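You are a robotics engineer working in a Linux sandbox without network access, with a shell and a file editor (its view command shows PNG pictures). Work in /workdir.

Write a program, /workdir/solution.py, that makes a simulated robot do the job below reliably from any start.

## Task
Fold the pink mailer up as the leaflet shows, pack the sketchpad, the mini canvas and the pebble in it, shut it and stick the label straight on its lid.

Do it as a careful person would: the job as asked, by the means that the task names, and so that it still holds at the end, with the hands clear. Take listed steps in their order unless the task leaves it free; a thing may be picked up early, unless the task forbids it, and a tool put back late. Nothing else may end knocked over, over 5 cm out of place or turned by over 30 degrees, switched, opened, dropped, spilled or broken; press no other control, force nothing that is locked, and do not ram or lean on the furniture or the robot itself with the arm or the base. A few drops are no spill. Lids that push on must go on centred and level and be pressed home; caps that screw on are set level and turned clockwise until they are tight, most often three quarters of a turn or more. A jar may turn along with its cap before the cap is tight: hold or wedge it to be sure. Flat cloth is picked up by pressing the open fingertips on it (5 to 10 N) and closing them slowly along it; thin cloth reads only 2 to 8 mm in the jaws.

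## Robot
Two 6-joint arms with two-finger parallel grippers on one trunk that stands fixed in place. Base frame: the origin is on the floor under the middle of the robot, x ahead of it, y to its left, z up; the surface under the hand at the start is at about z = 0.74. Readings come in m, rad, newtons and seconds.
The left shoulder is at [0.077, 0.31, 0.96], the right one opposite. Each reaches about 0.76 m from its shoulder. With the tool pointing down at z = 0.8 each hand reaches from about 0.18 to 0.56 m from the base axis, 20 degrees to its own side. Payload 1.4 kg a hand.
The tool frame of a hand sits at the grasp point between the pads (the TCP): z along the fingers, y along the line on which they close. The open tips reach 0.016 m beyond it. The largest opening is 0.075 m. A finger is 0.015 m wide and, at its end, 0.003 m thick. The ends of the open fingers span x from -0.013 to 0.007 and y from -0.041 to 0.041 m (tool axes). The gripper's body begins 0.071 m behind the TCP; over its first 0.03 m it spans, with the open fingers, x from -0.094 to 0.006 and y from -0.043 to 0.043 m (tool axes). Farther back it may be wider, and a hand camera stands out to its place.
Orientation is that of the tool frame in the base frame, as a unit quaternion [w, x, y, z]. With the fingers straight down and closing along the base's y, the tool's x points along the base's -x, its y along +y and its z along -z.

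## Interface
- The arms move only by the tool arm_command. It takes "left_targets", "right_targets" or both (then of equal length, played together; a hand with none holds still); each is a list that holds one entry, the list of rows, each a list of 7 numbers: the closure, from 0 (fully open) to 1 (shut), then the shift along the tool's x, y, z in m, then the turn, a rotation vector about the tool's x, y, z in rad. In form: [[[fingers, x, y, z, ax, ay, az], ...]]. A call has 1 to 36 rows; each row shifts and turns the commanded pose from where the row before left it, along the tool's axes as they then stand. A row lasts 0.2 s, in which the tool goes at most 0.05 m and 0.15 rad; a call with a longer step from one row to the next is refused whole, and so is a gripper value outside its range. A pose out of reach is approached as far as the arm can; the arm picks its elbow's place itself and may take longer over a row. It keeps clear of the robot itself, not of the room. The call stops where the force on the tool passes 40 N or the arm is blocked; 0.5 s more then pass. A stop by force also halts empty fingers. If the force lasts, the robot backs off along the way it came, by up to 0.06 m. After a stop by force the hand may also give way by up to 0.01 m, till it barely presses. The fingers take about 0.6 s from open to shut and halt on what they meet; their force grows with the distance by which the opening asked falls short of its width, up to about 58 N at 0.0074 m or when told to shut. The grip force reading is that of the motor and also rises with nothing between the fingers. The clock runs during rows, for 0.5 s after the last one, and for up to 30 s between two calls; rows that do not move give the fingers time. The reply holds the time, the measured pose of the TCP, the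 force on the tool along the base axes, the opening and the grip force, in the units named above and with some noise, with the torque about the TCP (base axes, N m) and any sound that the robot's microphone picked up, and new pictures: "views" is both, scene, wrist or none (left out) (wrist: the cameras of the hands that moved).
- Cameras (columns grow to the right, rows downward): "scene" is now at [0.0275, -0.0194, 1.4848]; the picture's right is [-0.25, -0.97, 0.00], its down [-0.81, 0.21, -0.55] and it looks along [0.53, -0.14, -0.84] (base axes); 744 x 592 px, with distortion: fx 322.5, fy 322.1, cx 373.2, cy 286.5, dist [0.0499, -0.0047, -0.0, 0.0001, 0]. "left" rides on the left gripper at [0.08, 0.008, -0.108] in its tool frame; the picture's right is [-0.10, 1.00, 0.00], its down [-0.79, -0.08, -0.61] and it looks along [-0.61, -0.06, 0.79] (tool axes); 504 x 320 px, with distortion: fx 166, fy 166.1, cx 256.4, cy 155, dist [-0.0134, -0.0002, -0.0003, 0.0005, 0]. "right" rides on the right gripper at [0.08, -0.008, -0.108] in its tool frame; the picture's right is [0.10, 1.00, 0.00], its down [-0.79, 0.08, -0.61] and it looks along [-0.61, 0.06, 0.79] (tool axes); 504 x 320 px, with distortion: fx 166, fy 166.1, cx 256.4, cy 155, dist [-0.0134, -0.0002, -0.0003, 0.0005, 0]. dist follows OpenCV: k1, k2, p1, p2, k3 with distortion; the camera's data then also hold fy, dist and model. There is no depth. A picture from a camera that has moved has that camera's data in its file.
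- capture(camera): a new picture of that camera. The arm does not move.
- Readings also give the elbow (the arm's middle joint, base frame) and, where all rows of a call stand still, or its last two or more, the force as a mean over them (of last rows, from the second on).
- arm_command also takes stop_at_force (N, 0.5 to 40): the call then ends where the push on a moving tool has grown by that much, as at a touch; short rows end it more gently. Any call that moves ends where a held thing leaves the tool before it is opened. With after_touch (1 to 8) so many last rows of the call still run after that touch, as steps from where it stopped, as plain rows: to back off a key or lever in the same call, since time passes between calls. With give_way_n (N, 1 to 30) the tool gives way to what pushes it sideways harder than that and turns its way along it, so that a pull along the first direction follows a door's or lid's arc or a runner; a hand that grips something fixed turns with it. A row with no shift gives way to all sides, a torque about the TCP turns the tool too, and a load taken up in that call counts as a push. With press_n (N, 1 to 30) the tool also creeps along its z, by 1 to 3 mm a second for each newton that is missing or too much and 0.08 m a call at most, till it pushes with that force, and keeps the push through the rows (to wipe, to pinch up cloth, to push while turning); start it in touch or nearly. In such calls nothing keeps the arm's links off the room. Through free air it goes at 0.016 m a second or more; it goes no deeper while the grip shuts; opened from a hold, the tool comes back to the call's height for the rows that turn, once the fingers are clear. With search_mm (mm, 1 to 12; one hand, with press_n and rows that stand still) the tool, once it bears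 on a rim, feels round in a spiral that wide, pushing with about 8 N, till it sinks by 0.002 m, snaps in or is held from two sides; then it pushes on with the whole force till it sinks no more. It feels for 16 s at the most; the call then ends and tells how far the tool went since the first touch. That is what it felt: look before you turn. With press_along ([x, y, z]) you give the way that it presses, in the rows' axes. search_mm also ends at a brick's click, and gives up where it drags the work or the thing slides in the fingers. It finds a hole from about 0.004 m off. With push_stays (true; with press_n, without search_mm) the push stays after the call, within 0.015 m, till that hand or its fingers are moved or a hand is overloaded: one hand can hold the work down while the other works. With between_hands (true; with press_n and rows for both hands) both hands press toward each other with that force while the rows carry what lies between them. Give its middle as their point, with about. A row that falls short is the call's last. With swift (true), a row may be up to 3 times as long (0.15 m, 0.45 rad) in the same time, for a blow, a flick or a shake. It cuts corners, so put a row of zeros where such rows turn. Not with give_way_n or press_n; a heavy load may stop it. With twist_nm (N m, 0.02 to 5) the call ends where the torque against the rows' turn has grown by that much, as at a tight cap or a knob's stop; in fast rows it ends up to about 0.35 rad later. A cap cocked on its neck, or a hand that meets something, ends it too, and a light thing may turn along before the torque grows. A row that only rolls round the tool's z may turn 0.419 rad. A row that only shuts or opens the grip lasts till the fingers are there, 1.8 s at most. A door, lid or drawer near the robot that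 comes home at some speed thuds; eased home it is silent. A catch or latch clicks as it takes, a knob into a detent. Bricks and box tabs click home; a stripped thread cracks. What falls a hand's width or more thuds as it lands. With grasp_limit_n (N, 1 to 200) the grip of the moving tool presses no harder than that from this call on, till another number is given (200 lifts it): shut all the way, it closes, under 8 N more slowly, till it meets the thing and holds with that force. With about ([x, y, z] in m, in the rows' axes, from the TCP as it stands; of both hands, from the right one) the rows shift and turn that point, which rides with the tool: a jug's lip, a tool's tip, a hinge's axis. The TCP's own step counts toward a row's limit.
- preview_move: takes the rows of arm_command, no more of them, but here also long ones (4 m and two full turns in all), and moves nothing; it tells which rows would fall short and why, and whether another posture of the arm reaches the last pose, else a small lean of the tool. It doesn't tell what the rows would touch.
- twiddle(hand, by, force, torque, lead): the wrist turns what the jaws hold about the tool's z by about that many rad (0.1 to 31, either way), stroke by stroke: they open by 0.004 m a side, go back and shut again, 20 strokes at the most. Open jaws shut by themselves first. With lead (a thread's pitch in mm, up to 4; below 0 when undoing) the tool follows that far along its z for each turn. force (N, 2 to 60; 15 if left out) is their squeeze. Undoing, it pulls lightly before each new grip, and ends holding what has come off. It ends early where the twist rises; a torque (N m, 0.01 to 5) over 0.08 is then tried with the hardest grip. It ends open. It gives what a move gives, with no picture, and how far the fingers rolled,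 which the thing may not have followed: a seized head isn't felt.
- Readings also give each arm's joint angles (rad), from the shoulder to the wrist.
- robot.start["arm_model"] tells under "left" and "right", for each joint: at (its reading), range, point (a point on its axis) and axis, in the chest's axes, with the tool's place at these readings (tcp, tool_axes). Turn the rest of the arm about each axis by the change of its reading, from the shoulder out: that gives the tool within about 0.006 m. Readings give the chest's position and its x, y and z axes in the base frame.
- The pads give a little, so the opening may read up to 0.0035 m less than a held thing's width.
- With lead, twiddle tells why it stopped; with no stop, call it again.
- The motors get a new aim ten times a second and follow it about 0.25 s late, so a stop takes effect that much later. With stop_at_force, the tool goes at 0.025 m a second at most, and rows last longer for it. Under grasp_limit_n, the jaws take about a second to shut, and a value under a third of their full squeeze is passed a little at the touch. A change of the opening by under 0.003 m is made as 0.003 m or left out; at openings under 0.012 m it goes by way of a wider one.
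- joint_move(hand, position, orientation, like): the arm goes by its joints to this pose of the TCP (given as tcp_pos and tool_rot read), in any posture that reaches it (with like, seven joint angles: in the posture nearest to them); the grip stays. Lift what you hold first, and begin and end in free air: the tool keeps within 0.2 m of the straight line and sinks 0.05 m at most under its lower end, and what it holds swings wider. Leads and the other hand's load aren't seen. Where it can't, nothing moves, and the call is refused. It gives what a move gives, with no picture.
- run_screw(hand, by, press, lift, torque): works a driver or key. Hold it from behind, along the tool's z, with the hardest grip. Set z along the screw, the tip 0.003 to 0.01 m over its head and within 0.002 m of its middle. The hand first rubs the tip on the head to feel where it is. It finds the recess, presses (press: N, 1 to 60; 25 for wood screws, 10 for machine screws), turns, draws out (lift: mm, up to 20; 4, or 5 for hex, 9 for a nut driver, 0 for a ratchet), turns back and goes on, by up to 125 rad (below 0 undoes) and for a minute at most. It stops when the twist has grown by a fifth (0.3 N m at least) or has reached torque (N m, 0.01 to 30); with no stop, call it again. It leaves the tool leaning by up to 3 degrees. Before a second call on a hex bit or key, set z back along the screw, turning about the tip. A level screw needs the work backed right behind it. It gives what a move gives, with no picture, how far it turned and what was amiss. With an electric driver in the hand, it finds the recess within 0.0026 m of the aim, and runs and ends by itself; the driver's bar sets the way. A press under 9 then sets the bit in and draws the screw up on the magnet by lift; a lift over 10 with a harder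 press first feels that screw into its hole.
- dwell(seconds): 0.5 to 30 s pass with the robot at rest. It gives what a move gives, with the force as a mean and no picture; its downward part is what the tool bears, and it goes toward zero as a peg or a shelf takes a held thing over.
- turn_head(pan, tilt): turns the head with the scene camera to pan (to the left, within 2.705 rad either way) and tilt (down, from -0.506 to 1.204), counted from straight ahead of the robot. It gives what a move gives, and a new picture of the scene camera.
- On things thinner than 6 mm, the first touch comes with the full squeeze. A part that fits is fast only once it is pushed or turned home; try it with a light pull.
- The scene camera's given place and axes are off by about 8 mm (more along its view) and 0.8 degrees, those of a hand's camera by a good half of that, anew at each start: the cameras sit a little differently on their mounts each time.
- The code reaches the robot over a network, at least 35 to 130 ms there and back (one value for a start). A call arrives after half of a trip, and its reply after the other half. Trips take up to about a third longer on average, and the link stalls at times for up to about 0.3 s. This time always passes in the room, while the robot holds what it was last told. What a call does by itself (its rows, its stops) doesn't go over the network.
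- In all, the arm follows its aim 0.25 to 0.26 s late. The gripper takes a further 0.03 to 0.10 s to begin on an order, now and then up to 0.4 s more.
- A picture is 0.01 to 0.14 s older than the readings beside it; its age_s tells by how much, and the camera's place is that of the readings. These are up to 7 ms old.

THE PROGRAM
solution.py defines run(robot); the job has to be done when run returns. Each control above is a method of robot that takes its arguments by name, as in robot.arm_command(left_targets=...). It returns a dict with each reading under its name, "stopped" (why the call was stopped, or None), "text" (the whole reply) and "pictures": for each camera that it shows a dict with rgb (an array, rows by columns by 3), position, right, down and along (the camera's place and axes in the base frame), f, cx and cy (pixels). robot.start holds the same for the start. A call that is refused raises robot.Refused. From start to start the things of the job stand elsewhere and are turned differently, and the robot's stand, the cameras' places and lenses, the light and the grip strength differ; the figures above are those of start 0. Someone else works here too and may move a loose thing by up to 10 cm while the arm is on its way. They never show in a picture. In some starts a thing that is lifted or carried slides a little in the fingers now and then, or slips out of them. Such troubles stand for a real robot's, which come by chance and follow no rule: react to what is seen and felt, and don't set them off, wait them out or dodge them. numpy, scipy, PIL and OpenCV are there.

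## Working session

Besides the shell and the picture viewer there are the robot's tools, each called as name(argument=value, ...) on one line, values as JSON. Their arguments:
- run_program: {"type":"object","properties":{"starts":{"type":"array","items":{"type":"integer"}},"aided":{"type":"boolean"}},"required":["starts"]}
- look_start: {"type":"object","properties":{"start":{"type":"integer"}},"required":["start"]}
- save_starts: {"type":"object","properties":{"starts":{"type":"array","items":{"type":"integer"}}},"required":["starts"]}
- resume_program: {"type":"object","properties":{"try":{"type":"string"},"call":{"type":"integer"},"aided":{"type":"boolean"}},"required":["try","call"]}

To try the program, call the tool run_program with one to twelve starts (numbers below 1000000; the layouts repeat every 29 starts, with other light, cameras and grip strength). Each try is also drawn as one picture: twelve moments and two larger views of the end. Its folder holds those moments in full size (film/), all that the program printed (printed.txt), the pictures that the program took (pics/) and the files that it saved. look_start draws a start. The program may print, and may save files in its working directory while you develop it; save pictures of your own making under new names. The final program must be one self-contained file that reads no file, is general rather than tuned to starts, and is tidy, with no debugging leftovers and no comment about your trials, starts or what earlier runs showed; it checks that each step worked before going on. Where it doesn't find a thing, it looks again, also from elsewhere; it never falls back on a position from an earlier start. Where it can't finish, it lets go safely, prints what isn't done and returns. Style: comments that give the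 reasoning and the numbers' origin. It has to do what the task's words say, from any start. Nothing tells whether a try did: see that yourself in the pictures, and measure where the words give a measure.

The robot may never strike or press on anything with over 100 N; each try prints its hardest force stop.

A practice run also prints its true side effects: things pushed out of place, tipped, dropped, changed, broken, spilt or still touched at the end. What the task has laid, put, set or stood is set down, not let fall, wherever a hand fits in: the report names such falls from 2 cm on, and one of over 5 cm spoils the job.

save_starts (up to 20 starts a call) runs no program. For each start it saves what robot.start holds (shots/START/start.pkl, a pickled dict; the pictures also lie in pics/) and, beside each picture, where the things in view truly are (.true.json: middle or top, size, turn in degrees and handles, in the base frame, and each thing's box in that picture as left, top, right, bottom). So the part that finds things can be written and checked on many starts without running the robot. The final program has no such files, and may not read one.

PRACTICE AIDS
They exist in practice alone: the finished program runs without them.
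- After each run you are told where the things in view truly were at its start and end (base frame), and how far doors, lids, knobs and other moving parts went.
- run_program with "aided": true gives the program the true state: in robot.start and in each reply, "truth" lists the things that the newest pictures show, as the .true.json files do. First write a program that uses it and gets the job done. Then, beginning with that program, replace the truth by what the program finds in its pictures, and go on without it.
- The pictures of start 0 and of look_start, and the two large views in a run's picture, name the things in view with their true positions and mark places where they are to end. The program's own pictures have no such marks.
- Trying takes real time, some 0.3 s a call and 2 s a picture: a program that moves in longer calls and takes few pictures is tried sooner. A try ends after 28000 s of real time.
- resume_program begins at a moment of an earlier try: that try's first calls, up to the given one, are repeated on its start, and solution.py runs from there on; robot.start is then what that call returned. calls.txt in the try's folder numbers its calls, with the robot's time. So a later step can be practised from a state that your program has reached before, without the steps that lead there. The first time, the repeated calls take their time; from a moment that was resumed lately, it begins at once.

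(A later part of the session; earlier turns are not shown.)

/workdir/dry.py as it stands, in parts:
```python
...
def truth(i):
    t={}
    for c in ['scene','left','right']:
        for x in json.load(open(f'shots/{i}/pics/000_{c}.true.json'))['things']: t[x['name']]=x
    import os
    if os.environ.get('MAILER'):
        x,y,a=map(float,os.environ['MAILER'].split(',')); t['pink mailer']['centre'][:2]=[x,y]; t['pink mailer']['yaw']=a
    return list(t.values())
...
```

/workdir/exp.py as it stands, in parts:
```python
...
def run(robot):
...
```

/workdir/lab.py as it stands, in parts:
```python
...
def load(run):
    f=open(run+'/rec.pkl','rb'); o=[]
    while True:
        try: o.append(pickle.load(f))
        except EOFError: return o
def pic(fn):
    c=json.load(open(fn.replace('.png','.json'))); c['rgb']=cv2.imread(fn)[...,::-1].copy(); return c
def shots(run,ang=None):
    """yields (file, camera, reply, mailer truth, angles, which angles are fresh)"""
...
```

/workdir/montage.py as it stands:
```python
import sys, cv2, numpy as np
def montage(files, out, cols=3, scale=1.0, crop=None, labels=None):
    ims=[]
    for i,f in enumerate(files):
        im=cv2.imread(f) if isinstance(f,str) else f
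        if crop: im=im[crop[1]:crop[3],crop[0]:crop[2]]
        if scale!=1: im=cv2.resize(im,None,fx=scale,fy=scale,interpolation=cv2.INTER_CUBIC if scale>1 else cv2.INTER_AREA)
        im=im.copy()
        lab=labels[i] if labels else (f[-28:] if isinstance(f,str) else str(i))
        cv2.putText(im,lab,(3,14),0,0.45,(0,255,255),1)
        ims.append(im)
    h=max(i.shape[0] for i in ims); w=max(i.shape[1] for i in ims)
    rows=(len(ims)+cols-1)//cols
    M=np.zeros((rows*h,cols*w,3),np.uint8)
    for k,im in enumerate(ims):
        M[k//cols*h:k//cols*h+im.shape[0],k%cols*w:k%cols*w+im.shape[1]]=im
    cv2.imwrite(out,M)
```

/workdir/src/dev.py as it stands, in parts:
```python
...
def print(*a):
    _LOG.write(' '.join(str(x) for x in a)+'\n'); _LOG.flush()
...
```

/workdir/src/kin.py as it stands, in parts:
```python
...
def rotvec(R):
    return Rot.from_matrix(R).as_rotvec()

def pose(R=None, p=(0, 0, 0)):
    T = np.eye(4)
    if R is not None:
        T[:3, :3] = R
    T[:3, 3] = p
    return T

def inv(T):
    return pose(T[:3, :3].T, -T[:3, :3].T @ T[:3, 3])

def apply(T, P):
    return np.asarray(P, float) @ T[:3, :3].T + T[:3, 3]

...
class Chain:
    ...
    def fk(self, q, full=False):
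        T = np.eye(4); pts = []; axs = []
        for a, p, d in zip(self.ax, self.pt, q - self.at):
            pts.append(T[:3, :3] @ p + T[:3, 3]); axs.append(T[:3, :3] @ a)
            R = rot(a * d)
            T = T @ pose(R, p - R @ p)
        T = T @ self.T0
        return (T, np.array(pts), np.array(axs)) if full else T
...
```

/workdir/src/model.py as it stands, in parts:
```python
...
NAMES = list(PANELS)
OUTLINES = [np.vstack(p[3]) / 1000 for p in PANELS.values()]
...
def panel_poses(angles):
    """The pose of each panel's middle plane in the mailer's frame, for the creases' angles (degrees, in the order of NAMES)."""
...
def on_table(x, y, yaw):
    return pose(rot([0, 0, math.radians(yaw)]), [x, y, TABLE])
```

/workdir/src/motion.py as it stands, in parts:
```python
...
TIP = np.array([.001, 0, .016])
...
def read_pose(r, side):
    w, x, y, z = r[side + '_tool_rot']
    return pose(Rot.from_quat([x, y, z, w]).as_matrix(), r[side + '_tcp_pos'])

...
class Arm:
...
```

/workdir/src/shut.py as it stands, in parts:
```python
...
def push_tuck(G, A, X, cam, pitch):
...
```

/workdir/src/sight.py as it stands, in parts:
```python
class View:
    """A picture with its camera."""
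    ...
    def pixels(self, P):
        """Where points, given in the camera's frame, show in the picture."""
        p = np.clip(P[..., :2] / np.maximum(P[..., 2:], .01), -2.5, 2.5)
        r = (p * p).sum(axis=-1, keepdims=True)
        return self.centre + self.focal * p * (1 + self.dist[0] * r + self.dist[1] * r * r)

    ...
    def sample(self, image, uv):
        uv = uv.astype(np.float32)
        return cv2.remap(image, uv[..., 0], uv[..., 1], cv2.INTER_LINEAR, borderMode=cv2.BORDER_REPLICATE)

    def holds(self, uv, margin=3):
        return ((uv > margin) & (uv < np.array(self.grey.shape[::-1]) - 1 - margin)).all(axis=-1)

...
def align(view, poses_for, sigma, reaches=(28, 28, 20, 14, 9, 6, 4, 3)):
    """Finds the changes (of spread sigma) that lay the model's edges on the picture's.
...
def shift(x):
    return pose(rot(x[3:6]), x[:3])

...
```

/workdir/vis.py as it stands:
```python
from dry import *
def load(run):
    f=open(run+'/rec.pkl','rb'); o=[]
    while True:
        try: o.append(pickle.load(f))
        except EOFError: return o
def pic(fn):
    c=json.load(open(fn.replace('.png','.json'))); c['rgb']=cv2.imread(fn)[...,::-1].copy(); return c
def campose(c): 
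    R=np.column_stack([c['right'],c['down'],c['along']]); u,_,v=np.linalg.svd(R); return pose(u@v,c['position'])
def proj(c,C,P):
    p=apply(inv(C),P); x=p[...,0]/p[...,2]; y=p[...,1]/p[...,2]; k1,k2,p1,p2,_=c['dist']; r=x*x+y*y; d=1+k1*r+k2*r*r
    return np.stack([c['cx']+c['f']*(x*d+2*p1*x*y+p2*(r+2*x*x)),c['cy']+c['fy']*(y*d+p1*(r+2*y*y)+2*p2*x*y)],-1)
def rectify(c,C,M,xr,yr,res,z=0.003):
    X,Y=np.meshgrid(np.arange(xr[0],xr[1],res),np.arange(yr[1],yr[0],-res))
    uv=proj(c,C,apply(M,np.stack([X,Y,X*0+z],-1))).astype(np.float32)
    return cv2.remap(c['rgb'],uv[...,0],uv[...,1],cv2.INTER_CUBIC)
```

View /workdir/runs/050_start7/film.png

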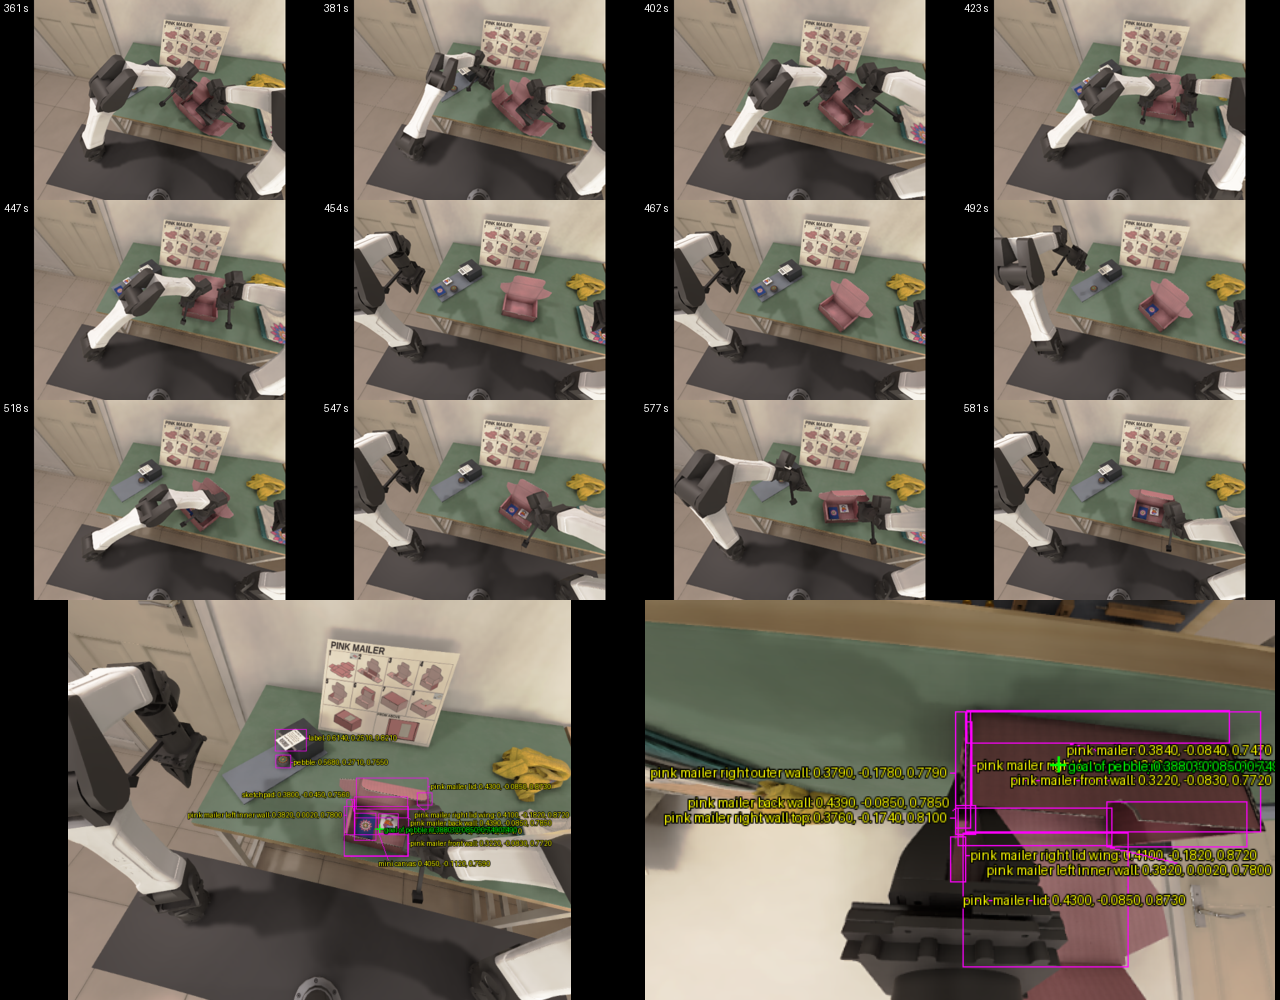

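```bash
cd /workdir && grep -n '^ \.' runs/050_start7/log.txt | awk -F'[. ]' '{print}' | sed -n '28,42p;66,76p' | cut -c1-120; ls runs/050_start7/pics | grep png | tr '\n' ' '; python3 - <<'E'
from montage import montage
import glob
montage(sorted(glob.glob('runs/050_start7/look*.jpg'))[:6],'m1.png',3,.7)
E
```

```text
36: .33 l [42 16 13] e [-1 -4 4] [-1 0 -0] F [0 -0 -0] g56.6/0  
37: .34 l [40 21 138] e [-3 0 -2] [-0 0 0] F [-0 -1 -0] g56.6/0  
41: .36 l [-385 -216 108] e [-4 1 -3] [-0 0 0] F [-1 0 0] g56.6/0  
42: .37 l [-381 -217 33] e [0 -1 -0] [0 0 -0] F [0 -1 1] g71.4/0  
43: .38 l [-381 -217 11] e [1 -1 -0] [-0 -0 -0] F [2 -1 0] g71.4/0  
44: .39 l [-379 -217 8] e [3 -2 -4] [-0 -0 -0] F [1 -0 1] g0.6/0  
45: .40 l [-382 -216 150] e [0 0 -1] [-0 -0 0] F [-1 0 -1] g0.6/0  
46: .41 l [48 -23 136] e [5 -1 -2] [0 -0 -1] F [-1 0 -1] g0.6/0  
47: .42 l [42 -22 94] e [-1 0 -4] [-0 0 0] F [2 3 1] g0.6/0  
49: .44 l [41 -29 79] e [-1 -3 -4] [-1 0 -0] F [0 -1 -1] g0.6/0  
50: .45 l [42 -33 3] e [-1 -7 -5] [-1 0 -0] F [-0 -2 4] g0.6/0  
51: .46 l [37 -33 5] e [-2 -7 -3] [-1 1 -0] F [-1 -0 0] g59.1/0  
52: .47 l [40 -22 142] e [1 4 4] [1 -1 0] F [-1 -4 -1] g59.1/0  
55: .49 l [-364 -428 192] e [-4 2 2] [-0 1 0] F [-2 1 1] g59.1/0  
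58: .50 l [-81 -23 135] e [3 -1 5] [1 -0 -0] F [1 -2 0] g59.1/0  
93: .81 r [90 -39 37] e [2 -4 -3] [-1 -0 -1] F [1 2 6] g8.7/56  
95: .82 l [-173 78 164] e [2 3 6] [1 -0 0] F [0 -0 0] g30.2/0  
96: .83 l [-91 28 102] e [-16 20 -6] [1 2 5] F [-4 -1 -2] g0.0/44  
98: .85 l [-171 43 180] e [-0 0 2] [0 0 0] F [-0 0 -1] g0.0/43  
100: .87 l [-572 39 186] e [1 -2 -4] [-1 -0 -0] F [-0 1 0] g0.0/43  
101: .88 r [90 -38 40] e [0 0 0] [0 0 0] F [1 2 2] g8.7/56  right hand out of reach, approached as far as the arm can: r
314_scene.png 317_left.png 323_scene.png 331_left.png 336_left.png 345_left.png 350_left.png 358_left.png 364_left.png 368_left.png 374_right.png 376_right.png 383_right.png 389_left.png 394_left.png 396_left.png 401_left.png 404_left.png 
```

View /workdir/m1.png

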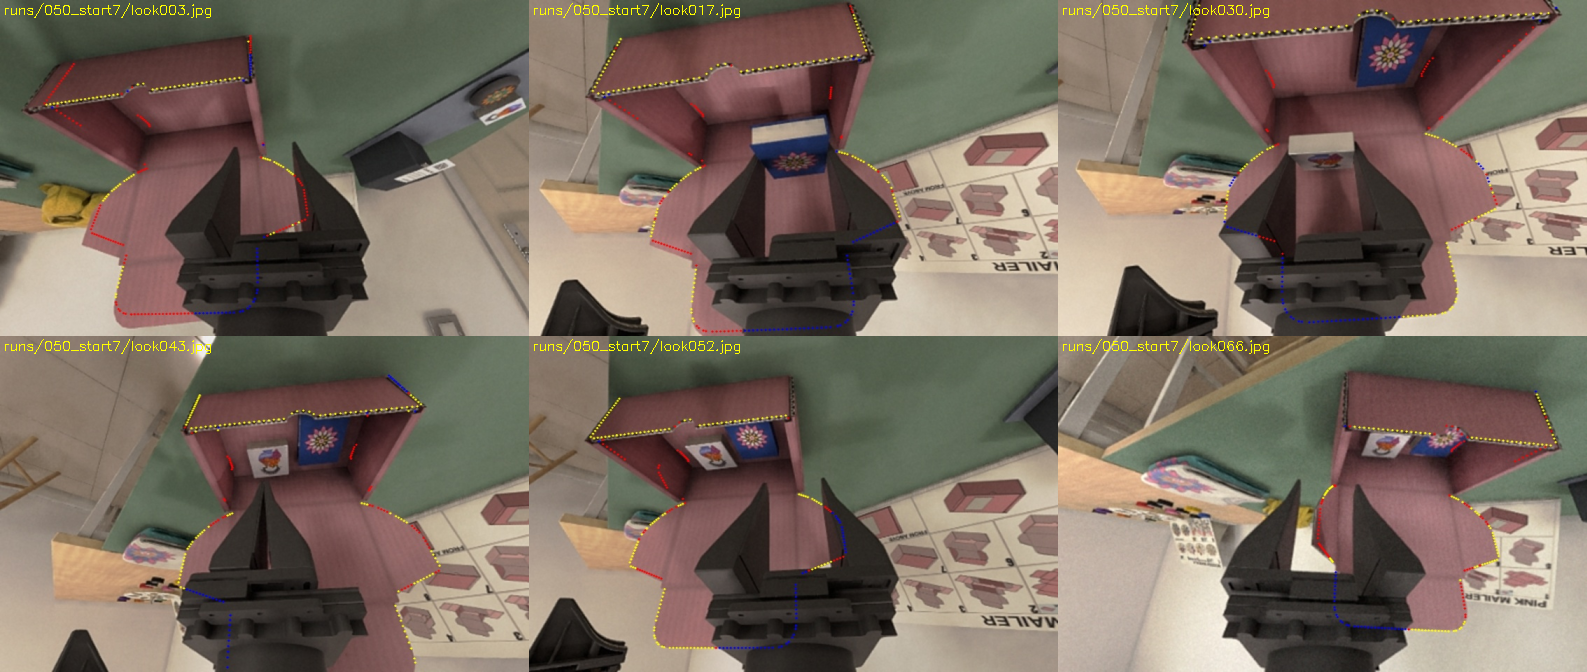

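```bash
cd /workdir && python3 - <<'E'
from vis import *
r=load('runs/050_start7')
for i,(n,k,d) in enumerate(r):
    for t in d.get('truth') or []:
        if t['name']=='pebble': print(i,n,d.get('t'),t['centre'],t['yaw'])
for i in (38,39): print(r[i][2]['text'][-300:])
for x in truth(7):
    if 'lid' in x['name'] or 'tuck' in x['name'] or 'back wall' in x['name']: print({k:v for k,v in x.items() if k!='box'})
E
cat lab.py | head -30; cat montage.py
```

```text
0 start 453.9 [0.487, 0.3, 0.755] 52.0
1 joint_move 455.6 [0.487, 0.3, 0.755] 52.0
2 arm_command 456.5 [0.487, 0.3, 0.755] 52.0
3 capture None [0.487, 0.3, 0.755] 52.0
4 arm_command 459.5 [0.487, 0.3, 0.755] 52.0
5 arm_command 461.9 [0.487, 0.3, 0.755] 52.0
6 arm_command 462.8 [0.487, 0.3, 0.755] 52.0
7 arm_command 465.2 [0.487, 0.3, 0.755] 52.0
8 joint_move 466.7 [0.487, 0.3, 0.755] 52.0
9 capture None [0.487, 0.3, 0.755] 52.0
10 joint_move 468.0 [0.487, 0.3, 0.755] 52.0
11 arm_command 469.4 [0.487, 0.3, 0.755] 52.0
12 arm_command 470.6 [0.487, 0.3, 0.755] 52.0
13 arm_command 472.9 [0.487, 0.3, 0.755] 52.0
14 arm_command 474.5 [0.487, 0.3, 0.755] 52.0
15 joint_move 475.9 [0.487, 0.3, 0.755] 52.0
16 arm_command 477.1 [0.487, 0.3, 0.755] 52.0
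17 capture None [0.487, 0.3, 0.755] 52.0
18 arm_command 478.4 [0.487, 0.3, 0.755] 52.0
19 arm_command 481.0 [0.487, 0.3, 0.755] 52.0
20 arm_command 482.4 [0.487, 0.3, 0.755] 52.0
21 arm_command 484.0 [0.487, 0.3, 0.755] 52.0
22 capture None [0.487, 0.3, 0.755] 52.0
23 joint_move 485.7 [0.487, 0.3, 0.755] 52.0
24 arm_command 487.1 [0.487, 0.3, 0.755] 52.0
25 arm_command 488.3 [0.487, 0.3, 0.755] 52.0
26 arm_command 490.5 [0.487, 0.3, 0.755] 52.0
27 arm_command 492.1 [0.487, 0.3, 0.755] 52.0
28 joint_move 493.8 [0.487, 0.3, 0.755] 52.0
29 arm_command 495.0 [0.487, 0.3, 0.755] 52.0
30 capture None [0.487, 0.3, 0.755] 52.0
31 arm_command 496.3 [0.487, 0.3, 0.755] 52.0
32 arm_command 498.3 [0.487, 0.3, 0.755] 52.0
33 arm_command 499.7 [0.487, 0.3, 0.755] 52.0
34 arm_command 501.4 [0.487, 0.3, 0.755] 52.0
35 capture None [0.487, 0.3, 0.755] 52.0
36 joint_move 503.0 [0.487, 0.3, 0.755] 52.0
37 arm_command 504.4 [0.567, 0.271, 0.755] 48.0
38 arm_command 505.6 [0.568, 0.271, 0.755] 48.0
39 arm_command 511.0 [0.568, 0.271, 0.755] 48.0
40 arm_command 512.6 [0.568, 0.271, 0.755] 48.0
41 joint_move 514.1 [0.568, 0.271, 0.755] 48.0
42 arm_command 515.1 [0.568, 0.271, 0.755] 48.0
43 capture None [0.568, 0.271, 0.755] 48.0
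44 arm_command 516.4 [0.568, 0.271, 0.755] 48.0
45 arm_command 518.4 [0.568, 0.271, 0.755] 48.0
46 arm_command 520.0 [0.568, 0.271, 0.755] 48.0
47 arm_command 521.6 [0.568, 0.271, 0.755] 48.0
48 capture None [0.568, 0.271, 0.755] 48.0
49 joint_move 523.5 [0.568, 0.271, 0.755] 48.0
50 joint_move 525.0 [0.568, 0.271, 0.755] 48.0
51 arm_command 526.0 [0.568, 0.271, 0.755] 48.0
52 capture None [0.568, 0.271, 0.755] 48.0
53 arm_command 529.0 [0.568, 0.271, 0.755] 48.0
54 arm_command 530.2 [0.568, 0.271, 0.755] 48.0
55 arm_command 531.1 [0.568, 0.271, 0.755] 48.0
56 joint_move 532.2 [0.568, 0.271, 0.755] 48.0
57 arm_command 536.5 [0.568, 0.271, 0.755] 48.0
58 capture None [0.568, 0.271, 0.755] 48.0
59 arm_command 538.8 [0.568, 0.271, 0.755] 48.0
60 capture None [0.568, 0.271, 0.755] 48.0
61 joint_move 540.0 [0.568, 0.271, 0.755] 48.0
62 arm_command 542.4 [0.568, 0.271, 0.755] 48.0
63 joint_move 543.9 [0.568, 0.271, 0.755] 48.0
64 joint_move 545.4 [0.568, 0.271, 0.755] 48.0
65 arm_command 546.6 [0.568, 0.271, 0.755] 48.0
66 capture None [0.568, 0.271, 0.755] 48.0
67 arm_command 549.5 [0.568, 0.271, 0.755] 48.0
68 arm_command 551.8 [0.568, 0.271, 0.755] 48.0
69 arm_command 552.6 [0.568, 0.271, 0.755] 48.0
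70 joint_move 554.5 [0.568, 0.271, 0.755] 48.0
71 arm_command 555.5 [0.568, 0.271, 0.755] 48.0
72 capture None [0.568, 0.271, 0.755] 48.0
73 arm_command 557.0 [0.568, 0.271, 0.755] 48.0
74 arm_command 557.8 [0.568, 0.271, 0.755] 48.0
75 arm_command 558.8 [0.568, 0.271, 0.755] 48.0
76 arm_command 563.0 [0.568, 0.271, 0.755] 48.0
77 capture None [0.568, 0.271, 0.755] 48.0
78 arm_command 566.2 [0.568, 0.271, 0.755] 48.0
79 capture None [0.568, 0.271, 0.755] 48.0
80 joint_move 568.0 [0.568, 0.271, 0.755] 48.0
81 arm_command 569.6 [0.568, 0.271, 0.755] 48.0
82 joint_move 570.9 [0.568, 0.271, 0.755] 48.0
83 arm_command 575.1 [0.568, 0.271, 0.755] 48.0
84 capture None [0.568, 0.271, 0.755] 48.0
85 arm_command 577.4 [0.568, 0.271, 0.755] 48.0
86 capture None [0.568, 0.271, 0.755] 48.0
87 joint_move 578.8 [0.568, 0.271, 0.755] 48.0
88 arm_command 580.6 [0.568, 0.271, 0.755] 48.0
ht_joint angles: [-0.384, 0.15, 0.0, 1.808, 1.178, 1.599, -0.344]
right_elbow: [0.115, -0.322, 1.221]
left joints allow a turn about the tool's z of: [0.698, -3.316]
chest position: [-0.0002, 0.0001, 0.96]
chest axes: [[1.0, 0.0, 0.0], [0.0, 1.0, 0.0], [0.0, 0.0, 1.0]]
head pan, tilt: [0.222, 1.014]
ht_joint angles: [-0.384, 0.15, 0.0, 1.808, 1.178, 1.599, -0.344]
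right_elbow: [0.115, -0.322, 1.221]
left joints allow a turn about the tool's z of: [0.698, -3.316]
chest position: [-0.0002, 0.0001, 0.96]
chest axes: [[1.0, 0.0, 0.0], [0.0, 1.0, 0.0], [0.0, 0.0, 1.0]]
head pan, tilt: [0.222, 1.014]
{'name': 'pink mailer back wall', 'centre': [0.518, -0.126, 0.741], 'moves': 'turns', 'axis': [0.22, -0.97, 0.0], 'pivot': [0.487, -0.133, 0.741], 'now': -0.0, 'shut_open': [90.0, 0.0]}
{'name': 'pink mailer left lid wing', 'centre': [0.581, -0.003, 0.741], 'handles': [[0.588, 0.021, 0.741]], 'moves': 'turns', 'axis': [0.97, 0.22, 0.0], 'pivot': [0.584, -0.027, 0.741], 'now': 0.0, 'shut_open': [90.0, 0.0]}
"""offline helpers: pictures of aided runs with their truth"""
import glob,json,pickle,re,sys,time
for f in ('kin','motion','model','sight'): exec(open(f'/workdir/src/{f}.py').read())
from montage import montage
np.set_printoptions(precision=1,suppress=True,linewidth=150)
TRUE={'front wall':'front','back wall':'back','lid':'lid','tuck flap':'tuck'}
for w,s in(('left',-1),('right',1)):
    for a,b in {'front ear':'front ear','back ear':'back ear','outer wall':'outer','wall top':'top','inner wall':'inner','lid wing':'wing'}.items(): TRUE[w+' '+a]=(b,s)
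def load(run):
    f=open(run+'/rec.pkl','rb'); o=[]
    while True:
        try: o.append(pickle.load(f))
        except EOFError: return o
def pic(fn):
    c=json.load(open(fn.replace('.png','.json'))); c['rgb']=cv2.imread(fn)[...,::-1].copy(); return c
def shots(run,ang=None):
    """yields (file, camera, reply, mailer truth, angles, which angles are fresh)"""
    files=sorted(glob.glob(run+'/pics/*.png')); ang=np.zeros(len(NAMES)) if ang is None else ang; m=None
    js=[json.load(open(f.replace('.png','.json'))) for f in files]; used=set()
    last={}
    for n,k,r in load(run):
        last.update(r); r=dict(last,truth=r.get('truth'),pictures=r['pictures'])
        fresh=np.zeros(len(NAMES),bool)
        for t in r.get('truth') or []:
            if t['name']=='pink mailer': m=t
            if 'now' in t and t['name'][12:] in TRUE: i=NAMES.index(TRUE[t['name'][12:]]); ang[i]=t['now']; fresh[i]=True
        for c,p in r['pictures'].items():
            for f,j in zip(files,js):
                if f not in used and f.endswith(c+'.png') and np.allclose(j['position'],p['position'],atol=2e-4) and abs(j.get('age_s',0)-p.get('age_s',j.get('age_s',0)))<2e-3:
                    used.add(f); yield f,c,r,m,ang.copy(),fresh; break
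import sys, cv2, numpy as np
def montage(files, out, cols=3, scale=1.0, crop=None, labels=None):
    ims=[]
    for i,f in enumerate(files):
        im=cv2.imread(f) if isinstance(f,str) else f
        if crop: im=im[crop[1]:crop[3],crop[0]:crop[2]]
        if scale!=1: im=cv2.resize(im,None,fx=scale,fy=scale,interpolation=cv2.INTER_CUBIC if scale>1 else cv2.INTER_AREA)
        im=im.copy()
        lab=labels[i] if labels else (f[-28:] if isinstance(f,str) else str(i))
        cv2.putText(im,lab,(3,14),0,0.45,(0,255,255),1)
        ims.append(im)
    h=max(i.shape[0] for i in ims); w=max(i.shape[1] for i in ims)
    rows=(len(ims)+cols-1)//cols
    M=np.zeros((rows*h,cols*w,3),np.uint8)
    for k,im in enumerate(ims):
        M[k//cols*h:k//cols*h+im.shape[0],k%cols*w:k%cols*w+im.shape[1]]=im
    cv2.imwrite(out,M)
```

```bash
cd /workdir
cat > t4.py <<'E'
from lab import *
X,Y=np.meshgrid(np.arange(-.24,.24,.0005),np.arange(.32,-.14,-.0005))
acc=np.zeros(X.shape+(3,)); wt=np.zeros(X.shape)
for i in range(20):
    m=[t for c in('scene','left','right') for t in json.load(open(f'shots/{i}/pics/000_{c}.true.json'))['things'] if t['name']=='pink mailer'][0]
    M=on_table(*m['centre'][:2],m['yaw'])
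    for c in ('right','left'):
        v=View(pic(f'shots/{i}/pics/000_{c}.png')); P=panel_poses(np.zeros(len(NAMES)))
        f=align(v,lambda x:inv(v.pose@shift(x))@M@P,np.array([.008]*3+[.06]*3))
        if f.hits<150: continue
        C=v.pose@shift(f.change); Q=apply(inv(C)@M,np.stack([X,Y,X*0+.003],-1)); uv=v.pixels(Q)
        rgb=v.sample(v.rgb,uv); hue=v.sample(v.hue,uv); ok=v.holds(uv)&(Q[...,2]>.05)&(rgb.mean(-1)>45)&((hue>.05)|(hue<-.03)|(cv2.blur((hue>.05).astype(np.float32),(15,15))>.1))
        w=ok*(Q[...,2]/np.linalg.norm(Q,axis=-1)**2)**0*1/np.linalg.norm(Q,axis=-1)**6
        acc+=rgb*w[...,None]/np.median(rgb[hue>.08].mean(-1))*130; wt+=w; print(i,c[0],f.hits,f.misses,end='; ')
im=np.clip(acc/(wt[...,None]+1e-9),0,255).astype(np.uint8); np.save('avg.npy',im)
im=cv2.resize(im[...,::-1],None,fx=1.5,fy=1.5)
for o in OUTLINES: cv2.polylines(im,[np.round(np.c_[(o[:,0]+.24)*3000,(.32-o[:,1])*3000]*8).astype(np.int32)],True,(0,255,255),1,cv2.LINE_AA,3)
cv2.imwrite('m1.png',im[:850,200:1240])
E
python3 t4.py
```

```text
0 r 379 39; 0 l 245 34; 1 r 321 53; 1 l 375 74; 2 r 375 42; 3 r 335 46; 3 l 195 35; 4 r 353 60; 4 l 219 53; 5 r 386 39; 5 l 311 84; 6 r 372 45; 6 l 271 46; 7 r 367 39; 7 l 320 61; 8 r 388 35; 8 l 372 45; 9 r 281 54; 9 l 278 43; 10 r 336 37; 10 l 204 31; 11 r 380 42; 11 l 323 68; 12 r 353 39; 12 l 378 74; 13 r 420 31; 13 l 308 61; 14 r 372 29; 14 l 247 31; 15 r 359 59; 15 l 249 42; 16 r 393 43; 16 l 184 29; 17 r 397 53; 17 l 218 40; 18 r 401 29; 18 l 195 24; 19 r 386 76; 19 l 211 1; 
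```

View /workdir/m1.png

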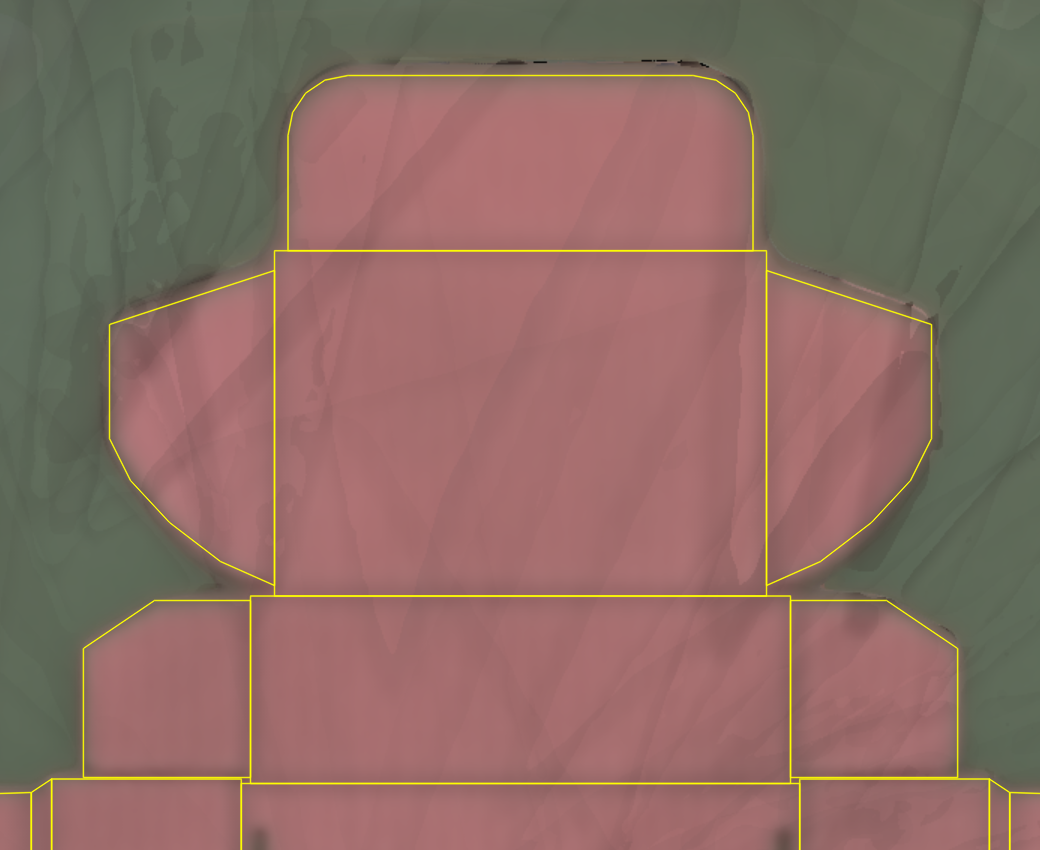

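```bash
cd /workdir && cat > t4.py <<'E'
from lab import *
X,Y=np.meshgrid(np.arange(-.15,.15,.0004),np.arange(.31,.11,-.0004))
ang=np.array([0 if n in('base','lid','tuck',('wing',1),('wing',-1)) else 90. for n in NAMES]); ims=[]
for f,c,r,m,a,fresh in shots('runs/050_start7',ang):
    if c=='scene' or f[-12:-9] not in ('331','345','358','368'): continue
    M=on_table(*m['centre'][:2],m['yaw']); v=View(pic(f)); P=panel_poses(a)
    fit=align(v,lambda x:inv(v.pose@shift(x))@M@P,np.array([.008]*3+[.06]*3)); print(f,fit.hits,fit.misses,fit.change*[1e3,1e3,1e3,57,57,57])
    Q=apply(inv(v.pose@shift(fit.change))@M@P[NAMES.index('lid')],np.stack([X,Y,X*0+.0015],-1))
    im=v.sample(v.rgb,v.pixels(Q)).astype(np.uint8)[...,::-1].copy()
    for o in OUTLINES: cv2.polylines(im,[np.round(np.c_[(o[:,0]+.15)*2500,(.31-o[:,1])*2500]*8).astype(np.int32)],True,(0,255,255),1,cv2.LINE_AA,3)
    ims.append(im)
montage(ims,'m1.png',2)
E
python3 t4.py
```

```text
runs/050_start7/pics/331_left.png 152 29 [13.6 -2.3 -2.   2.9  0.5  0.3]
runs/050_start7/pics/345_left.png 122 55 [14.5 -5.2 -0.5  2.6  0.6  0.2]
runs/050_start7/pics/358_left.png 132 48 [11.  -1.8  0.2  1.8  1.6  0.2]
runs/050_start7/pics/368_left.png 143 35 [10.3 -1.9 -3.5  2.9  0.8 -0.9]
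```

View /workdir/m1.png

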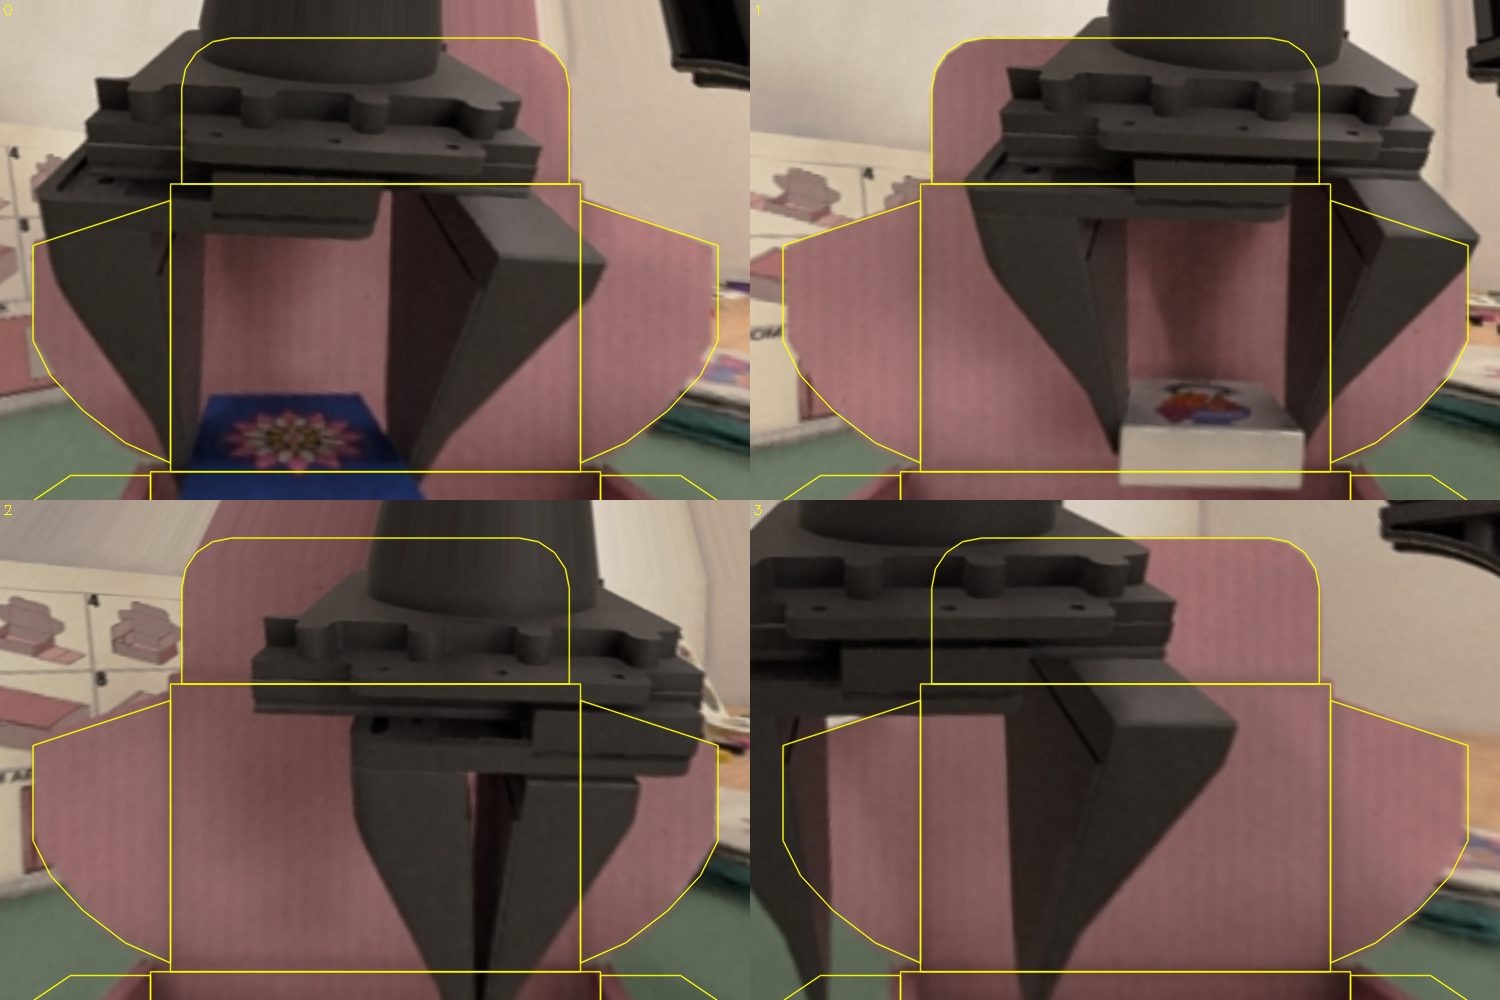

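```bash
cd /workdir && cat > t5.py <<'E'
from lab import *
from multiprocessing import Pool
def job(run):
    out=[]
    try: rec=load(run)
    except Exception: return out
    ang=np.zeros(len(NAMES))
    if run.endswith('050_start7'): ang=np.array([0 if n in('base','lid','tuck',('wing',1),('wing',-1)) else 90. for n in NAMES])
    for f,c,r,m,a,fresh in shots(run,ang):
        if c=='scene' or m is None or m['tilt'] or not any(t['name']=='pink mailer' for t in r['truth'] or []): continue
        M=on_table(*m['centre'][:2],m['yaw']); v=View(pic(f))
        sig=np.r_[[.012]*3+[.06]*3,0,np.where(fresh,.3,6)[1:]]
        pf=lambda x:inv(v.pose@shift(x))@M@panel_poses(a+x[6:])
        best=None
        for x0 in (np.zeros(6),np.array([.01,0,0,.04,0,0])):
            fit=align(v,lambda x:pf(x+np.r_[x0,np.zeros(len(NAMES))]),sig)
            if best is None or fit.hits-fit.misses>best[0].hits-best[0].misses: best=fit,x0
        fit,x0=best
        if fit.hits>110 and fit.misses<.4*fit.hits:
            out.append(dict(f=f,c=c,q=np.array(r[c+'_joint angles'])[Chain.USED],T=read_pose(r,c),told=v.pose,true=v.pose@shift(fit.change[:6]+x0),sp=fit.spread[:6],F=np.array(r[c+'_force']),M=np.array(r[c+'_moment']),g=r[c+'_finger_force'],hits=fit.hits))
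    return out
if __name__=='__main__':
    runs=[r for r in sorted(glob.glob('runs/*_start7')) if int(r[5:8])>=27]
    with Pool(2) as P: res=sum(P.map(job,runs,1),[])
    pickle.dump(res,open('cams.pkl','wb')); print(len(res),sum(x['c']=='left' for x in res))
E
time python3 t5.py
```

```text
87 21
real	0m38.516s
user	1m12.174s
sys	0m0.251s
```

```bash
cd /workdir && cat > t6.py <<'E'
from lab import *
from scipy.optimize import least_squares
np.set_printoptions(precision=1,suppress=True,linewidth=170)
res=pickle.load(open('cams.pkl','rb')); st=pickle.load(open('shots/7/start.pkl','rb'))
for side in ('left','right'):
    A=Arm.__new__(Arm); ch=Chain(st['arm_model'][side],pose(np.array(st['chest axes']).T,st['chest position']))
    D=[]
    for d in res:
        if d['c']==side and not any(np.abs(d['q']-e['q']).max()<.03 for e in D): D.append(d)
    def grav(q,F):
        T,p,a=ch.fk(q,True); pts=[(p[1]+p[2])/2,(p[2]+p[3])/2,apply(T,[-.03,0,-.12])]; ms=[1.2,1.2,1.2]; first=[1,2,5]
        return np.array([sum(a[j]@np.cross(P-p[j],[0,0,-9.81*m]) for P,m,k in zip(pts,ms,first) if j<=k) for j in range(6)])
    for d in D: d['g_']=grav(d['q'],d['F'])
    def model(x,d,mode):
        mount=inv(d['T'])@d['told']; dq=x[6:12]*(mode>0)+(mode>1)*x[12:18]*d['g_']
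        return ch.fk(d['q']+dq)@inv(ch.fk(d['q']))@d['T']@shift(x[:6])@mount
    def resid(x,mode):
        r=[]
        for d in D:
            E=inv(model(x,d,mode))@d['true']; r.append(np.r_[E[:3,3],rotvec(E[:3,:3])]/np.hypot(d['sp'],[.001]*3+[.004]*3))
        return np.r_[np.ravel(r),x/np.r_[[.01]*3+[.05]*3,[.04]*6,[.003]*3+[.02]*3]]
    for mode in (0,1,2):
        x=least_squares(resid,np.zeros(18),args=(mode,),loss='soft_l1',x_scale=.01).x
        E=[]
        for d in D:
            mount=inv(d['T'])@d['told']; a=model(x,d,mode)@inv(mount)@pose(p=TIP); b=d['true']@inv(mount)@pose(p=TIP); E.append(np.r_[(b[:3,3]-a[:3,3])*1e3,rotvec(b[:3,:3]@a[:3,:3].T)*57.3])
        print(side,len(D),'mode',mode,'rms',np.sqrt((np.array(E)**2).mean(0)),'med',np.median(np.abs(E),0),'E',x[:6]*[1e3,1e3,1e3,57,57,57],'dq',x[6:12]*57,'c',x[12:]*1e3)
E
python3 t6.py
```

```text
left 18 mode 0 rms [3.2 5.4 6.5 1.4 0.9 0.9] med [2.3 2.9 5.5 0.8 0.5 0.8] E [ 1.5 14.1  0.3 -0.5  2.  -1.5] dq [0. 0. 0. 0. 0. 0.] c [0. 0. 0. 0. 0. 0.]
left 18 mode 1 rms [3.4 2.7 3.8 0.6 0.6 0.4] med [1.4 1.9 1.5 0.3 0.2 0.2] E [-6.2  3.9  1.4 -0.  -0.4  0.2] dq [-1.2  0.9 -0.8  3.2 -0.5 -0.1] c [0. 0. 0. 0. 0. 0.]
left 18 mode 2 rms [3.3 2.7 3.7 0.6 0.6 0.4] med [1.6 2.  1.7 0.3 0.2 0.2] E [-6.7  3.8  1.4 -0.1 -0.4  0.2] dq [-1.2 -0.2 -1.2  3.4 -0.6 -0.1] c [  0.    1.7   2.3 -10.7   5.4   2.9]
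right 55 mode 0 rms [1.5 1.7 1.2 0.5 0.8 0.4] med [1.  1.2 0.7 0.3 0.5 0.2] E [ 1.7  0.4 -0.3 -0.8 -0.7 -1.9] dq [0. 0. 0. 0. 0. 0.] c [0. 0. 0. 0. 0. 0.]
right 55 mode 1 rms [1.1 1.4 1.2 0.3 0.3 0.4] med [0.9 0.9 0.8 0.1 0.2 0.3] E [ 2.6 -1.  -0.8  0.3 -0.1 -1.2] dq [-0.2 -0.4  0.7 -1.  -1.1 -0.8] c [0. 0. 0. 0. 0. 0.]
right 55 mode 2 rms [1.  1.3 1.  0.3 0.3 0.4] med [0.8 0.9 0.6 0.2 0.2 0.3] E [ 2.3 -1.  -0.7  0.2 -0.1 -1.3] dq [-0.2 -0.8  0.5 -1.  -1.1 -0.8] c [ 0.   0.8  1.3 -4.5  1.3  8.7]
```

```bash
cd /workdir && python3 - <<'E'
from montage import montage
import glob
montage(['runs/050_start7/pics/%s.png'%n for n in ('374_right','376_right','389_left','394_left','401_left','404_left')],'m1.png',3,1)
E
sed -n '60,95p' runs/050_start7/log.txt | grep '^ \.' | cut -c1-100
```

```text
 .53 l [-83 -22 37] e [0 -3 -3] [-0 -0 0] F [0 0 1] g8.7/56  
 .54 l [-79 -24 37] e [1 -2 -3] [-0 -0 -1] F [-1 1 -2] g8.7/55  
 .55 l [-80 -25 35] e [-0 -3 -5] [-1 -0 -0] F [-0 0 4] g8.7/56  
 .56 r [179 87 161] e [-1 1 3] [1 -0 1] F [0 0 0] g30.0/0  
 .57 r [73 36 114] e [-2 12 6] [2 0 -1] F [3 -1 0] g0.0/42  
 .59 r [173 52 177] e [0 -0 -1] [-0 -0 -0] F [-1 -0 -1] g0.0/44  
 .61 r [303 41 188] e [1 -2 -2] [-0 0 -1] F [0 0 -1] g0.0/43  
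 .62 l [-80 -24 139] e [-2 1 -1] [0 0 -0] F [-0 1 0] g34.8/0  
 .63 l [-444 -346 190] e [-3 1 -0] [-1 0 -0] F [-2 1 -1] g34.8/0  
 .64 r [100 -34 129] e [-1 -0 -1] [-0 -0 1] F [-1 1 0] g0.0/43  
 .65 r [102 -35 108] e [1 -1 -2] [-0 -0 -0] F [0 1 0] g45.4/0  
 .67 r [92 -33 38] e [1 -1 -2] [-0 -0 0] F [0 -1 2] g8.7/56  
 .68 r [93 -34 37] e [-0 -4 -3] [-1 0 0] F [-0 -1 -1] g8.7/56  
 .69 r [93 -36 36] e [-0 -6 -4] [-1 0 0] F [0 0 6] g8.7/56  
 .70 l [-163 50 204] e [-1 3 5] [0 -0 1] F [-0 0 0] g34.8/0  
 .71 l [-52 47 198] e [1 -0 -0] [0 0 0] F [-0 -2 0] g49.8/0  
 .73 l [-53 47 200] e [0 -0 2] [0 -0 -0] F [-1 -1 1] g44.6/0  
 .74 l [-53 47 197] e [-0 -0 -0] [0 -0 -0] F [-2 -1 1] g44.6/0  
 .75 l [-53 48 197] e [0 1 0] [0 -0 -0] F [-0 0 0] g2.3/56  
 .76 l [-57 39 194] e [-0 1 21] [2 -3 0] F [-1 -1 2] g2.3/55  
 .78 l [-55 29 184] e [-1 1 -3] [-0 0 0] F [1 1 -0] g30.2/0  
 .80 l [-611 -48 186] e [2 -2 -4] [-1 -0 -1] F [1 -1 -1] g30.2/0  
 .81 r [90 -39 37] e [2 -4 -3] [-1 -0 -1] F [1 2 6] g8.7/56  
 .82 l [-173 78 164] e [2 3 6] [1 -0 0] F [0 -0 0] g30.2/0  
```

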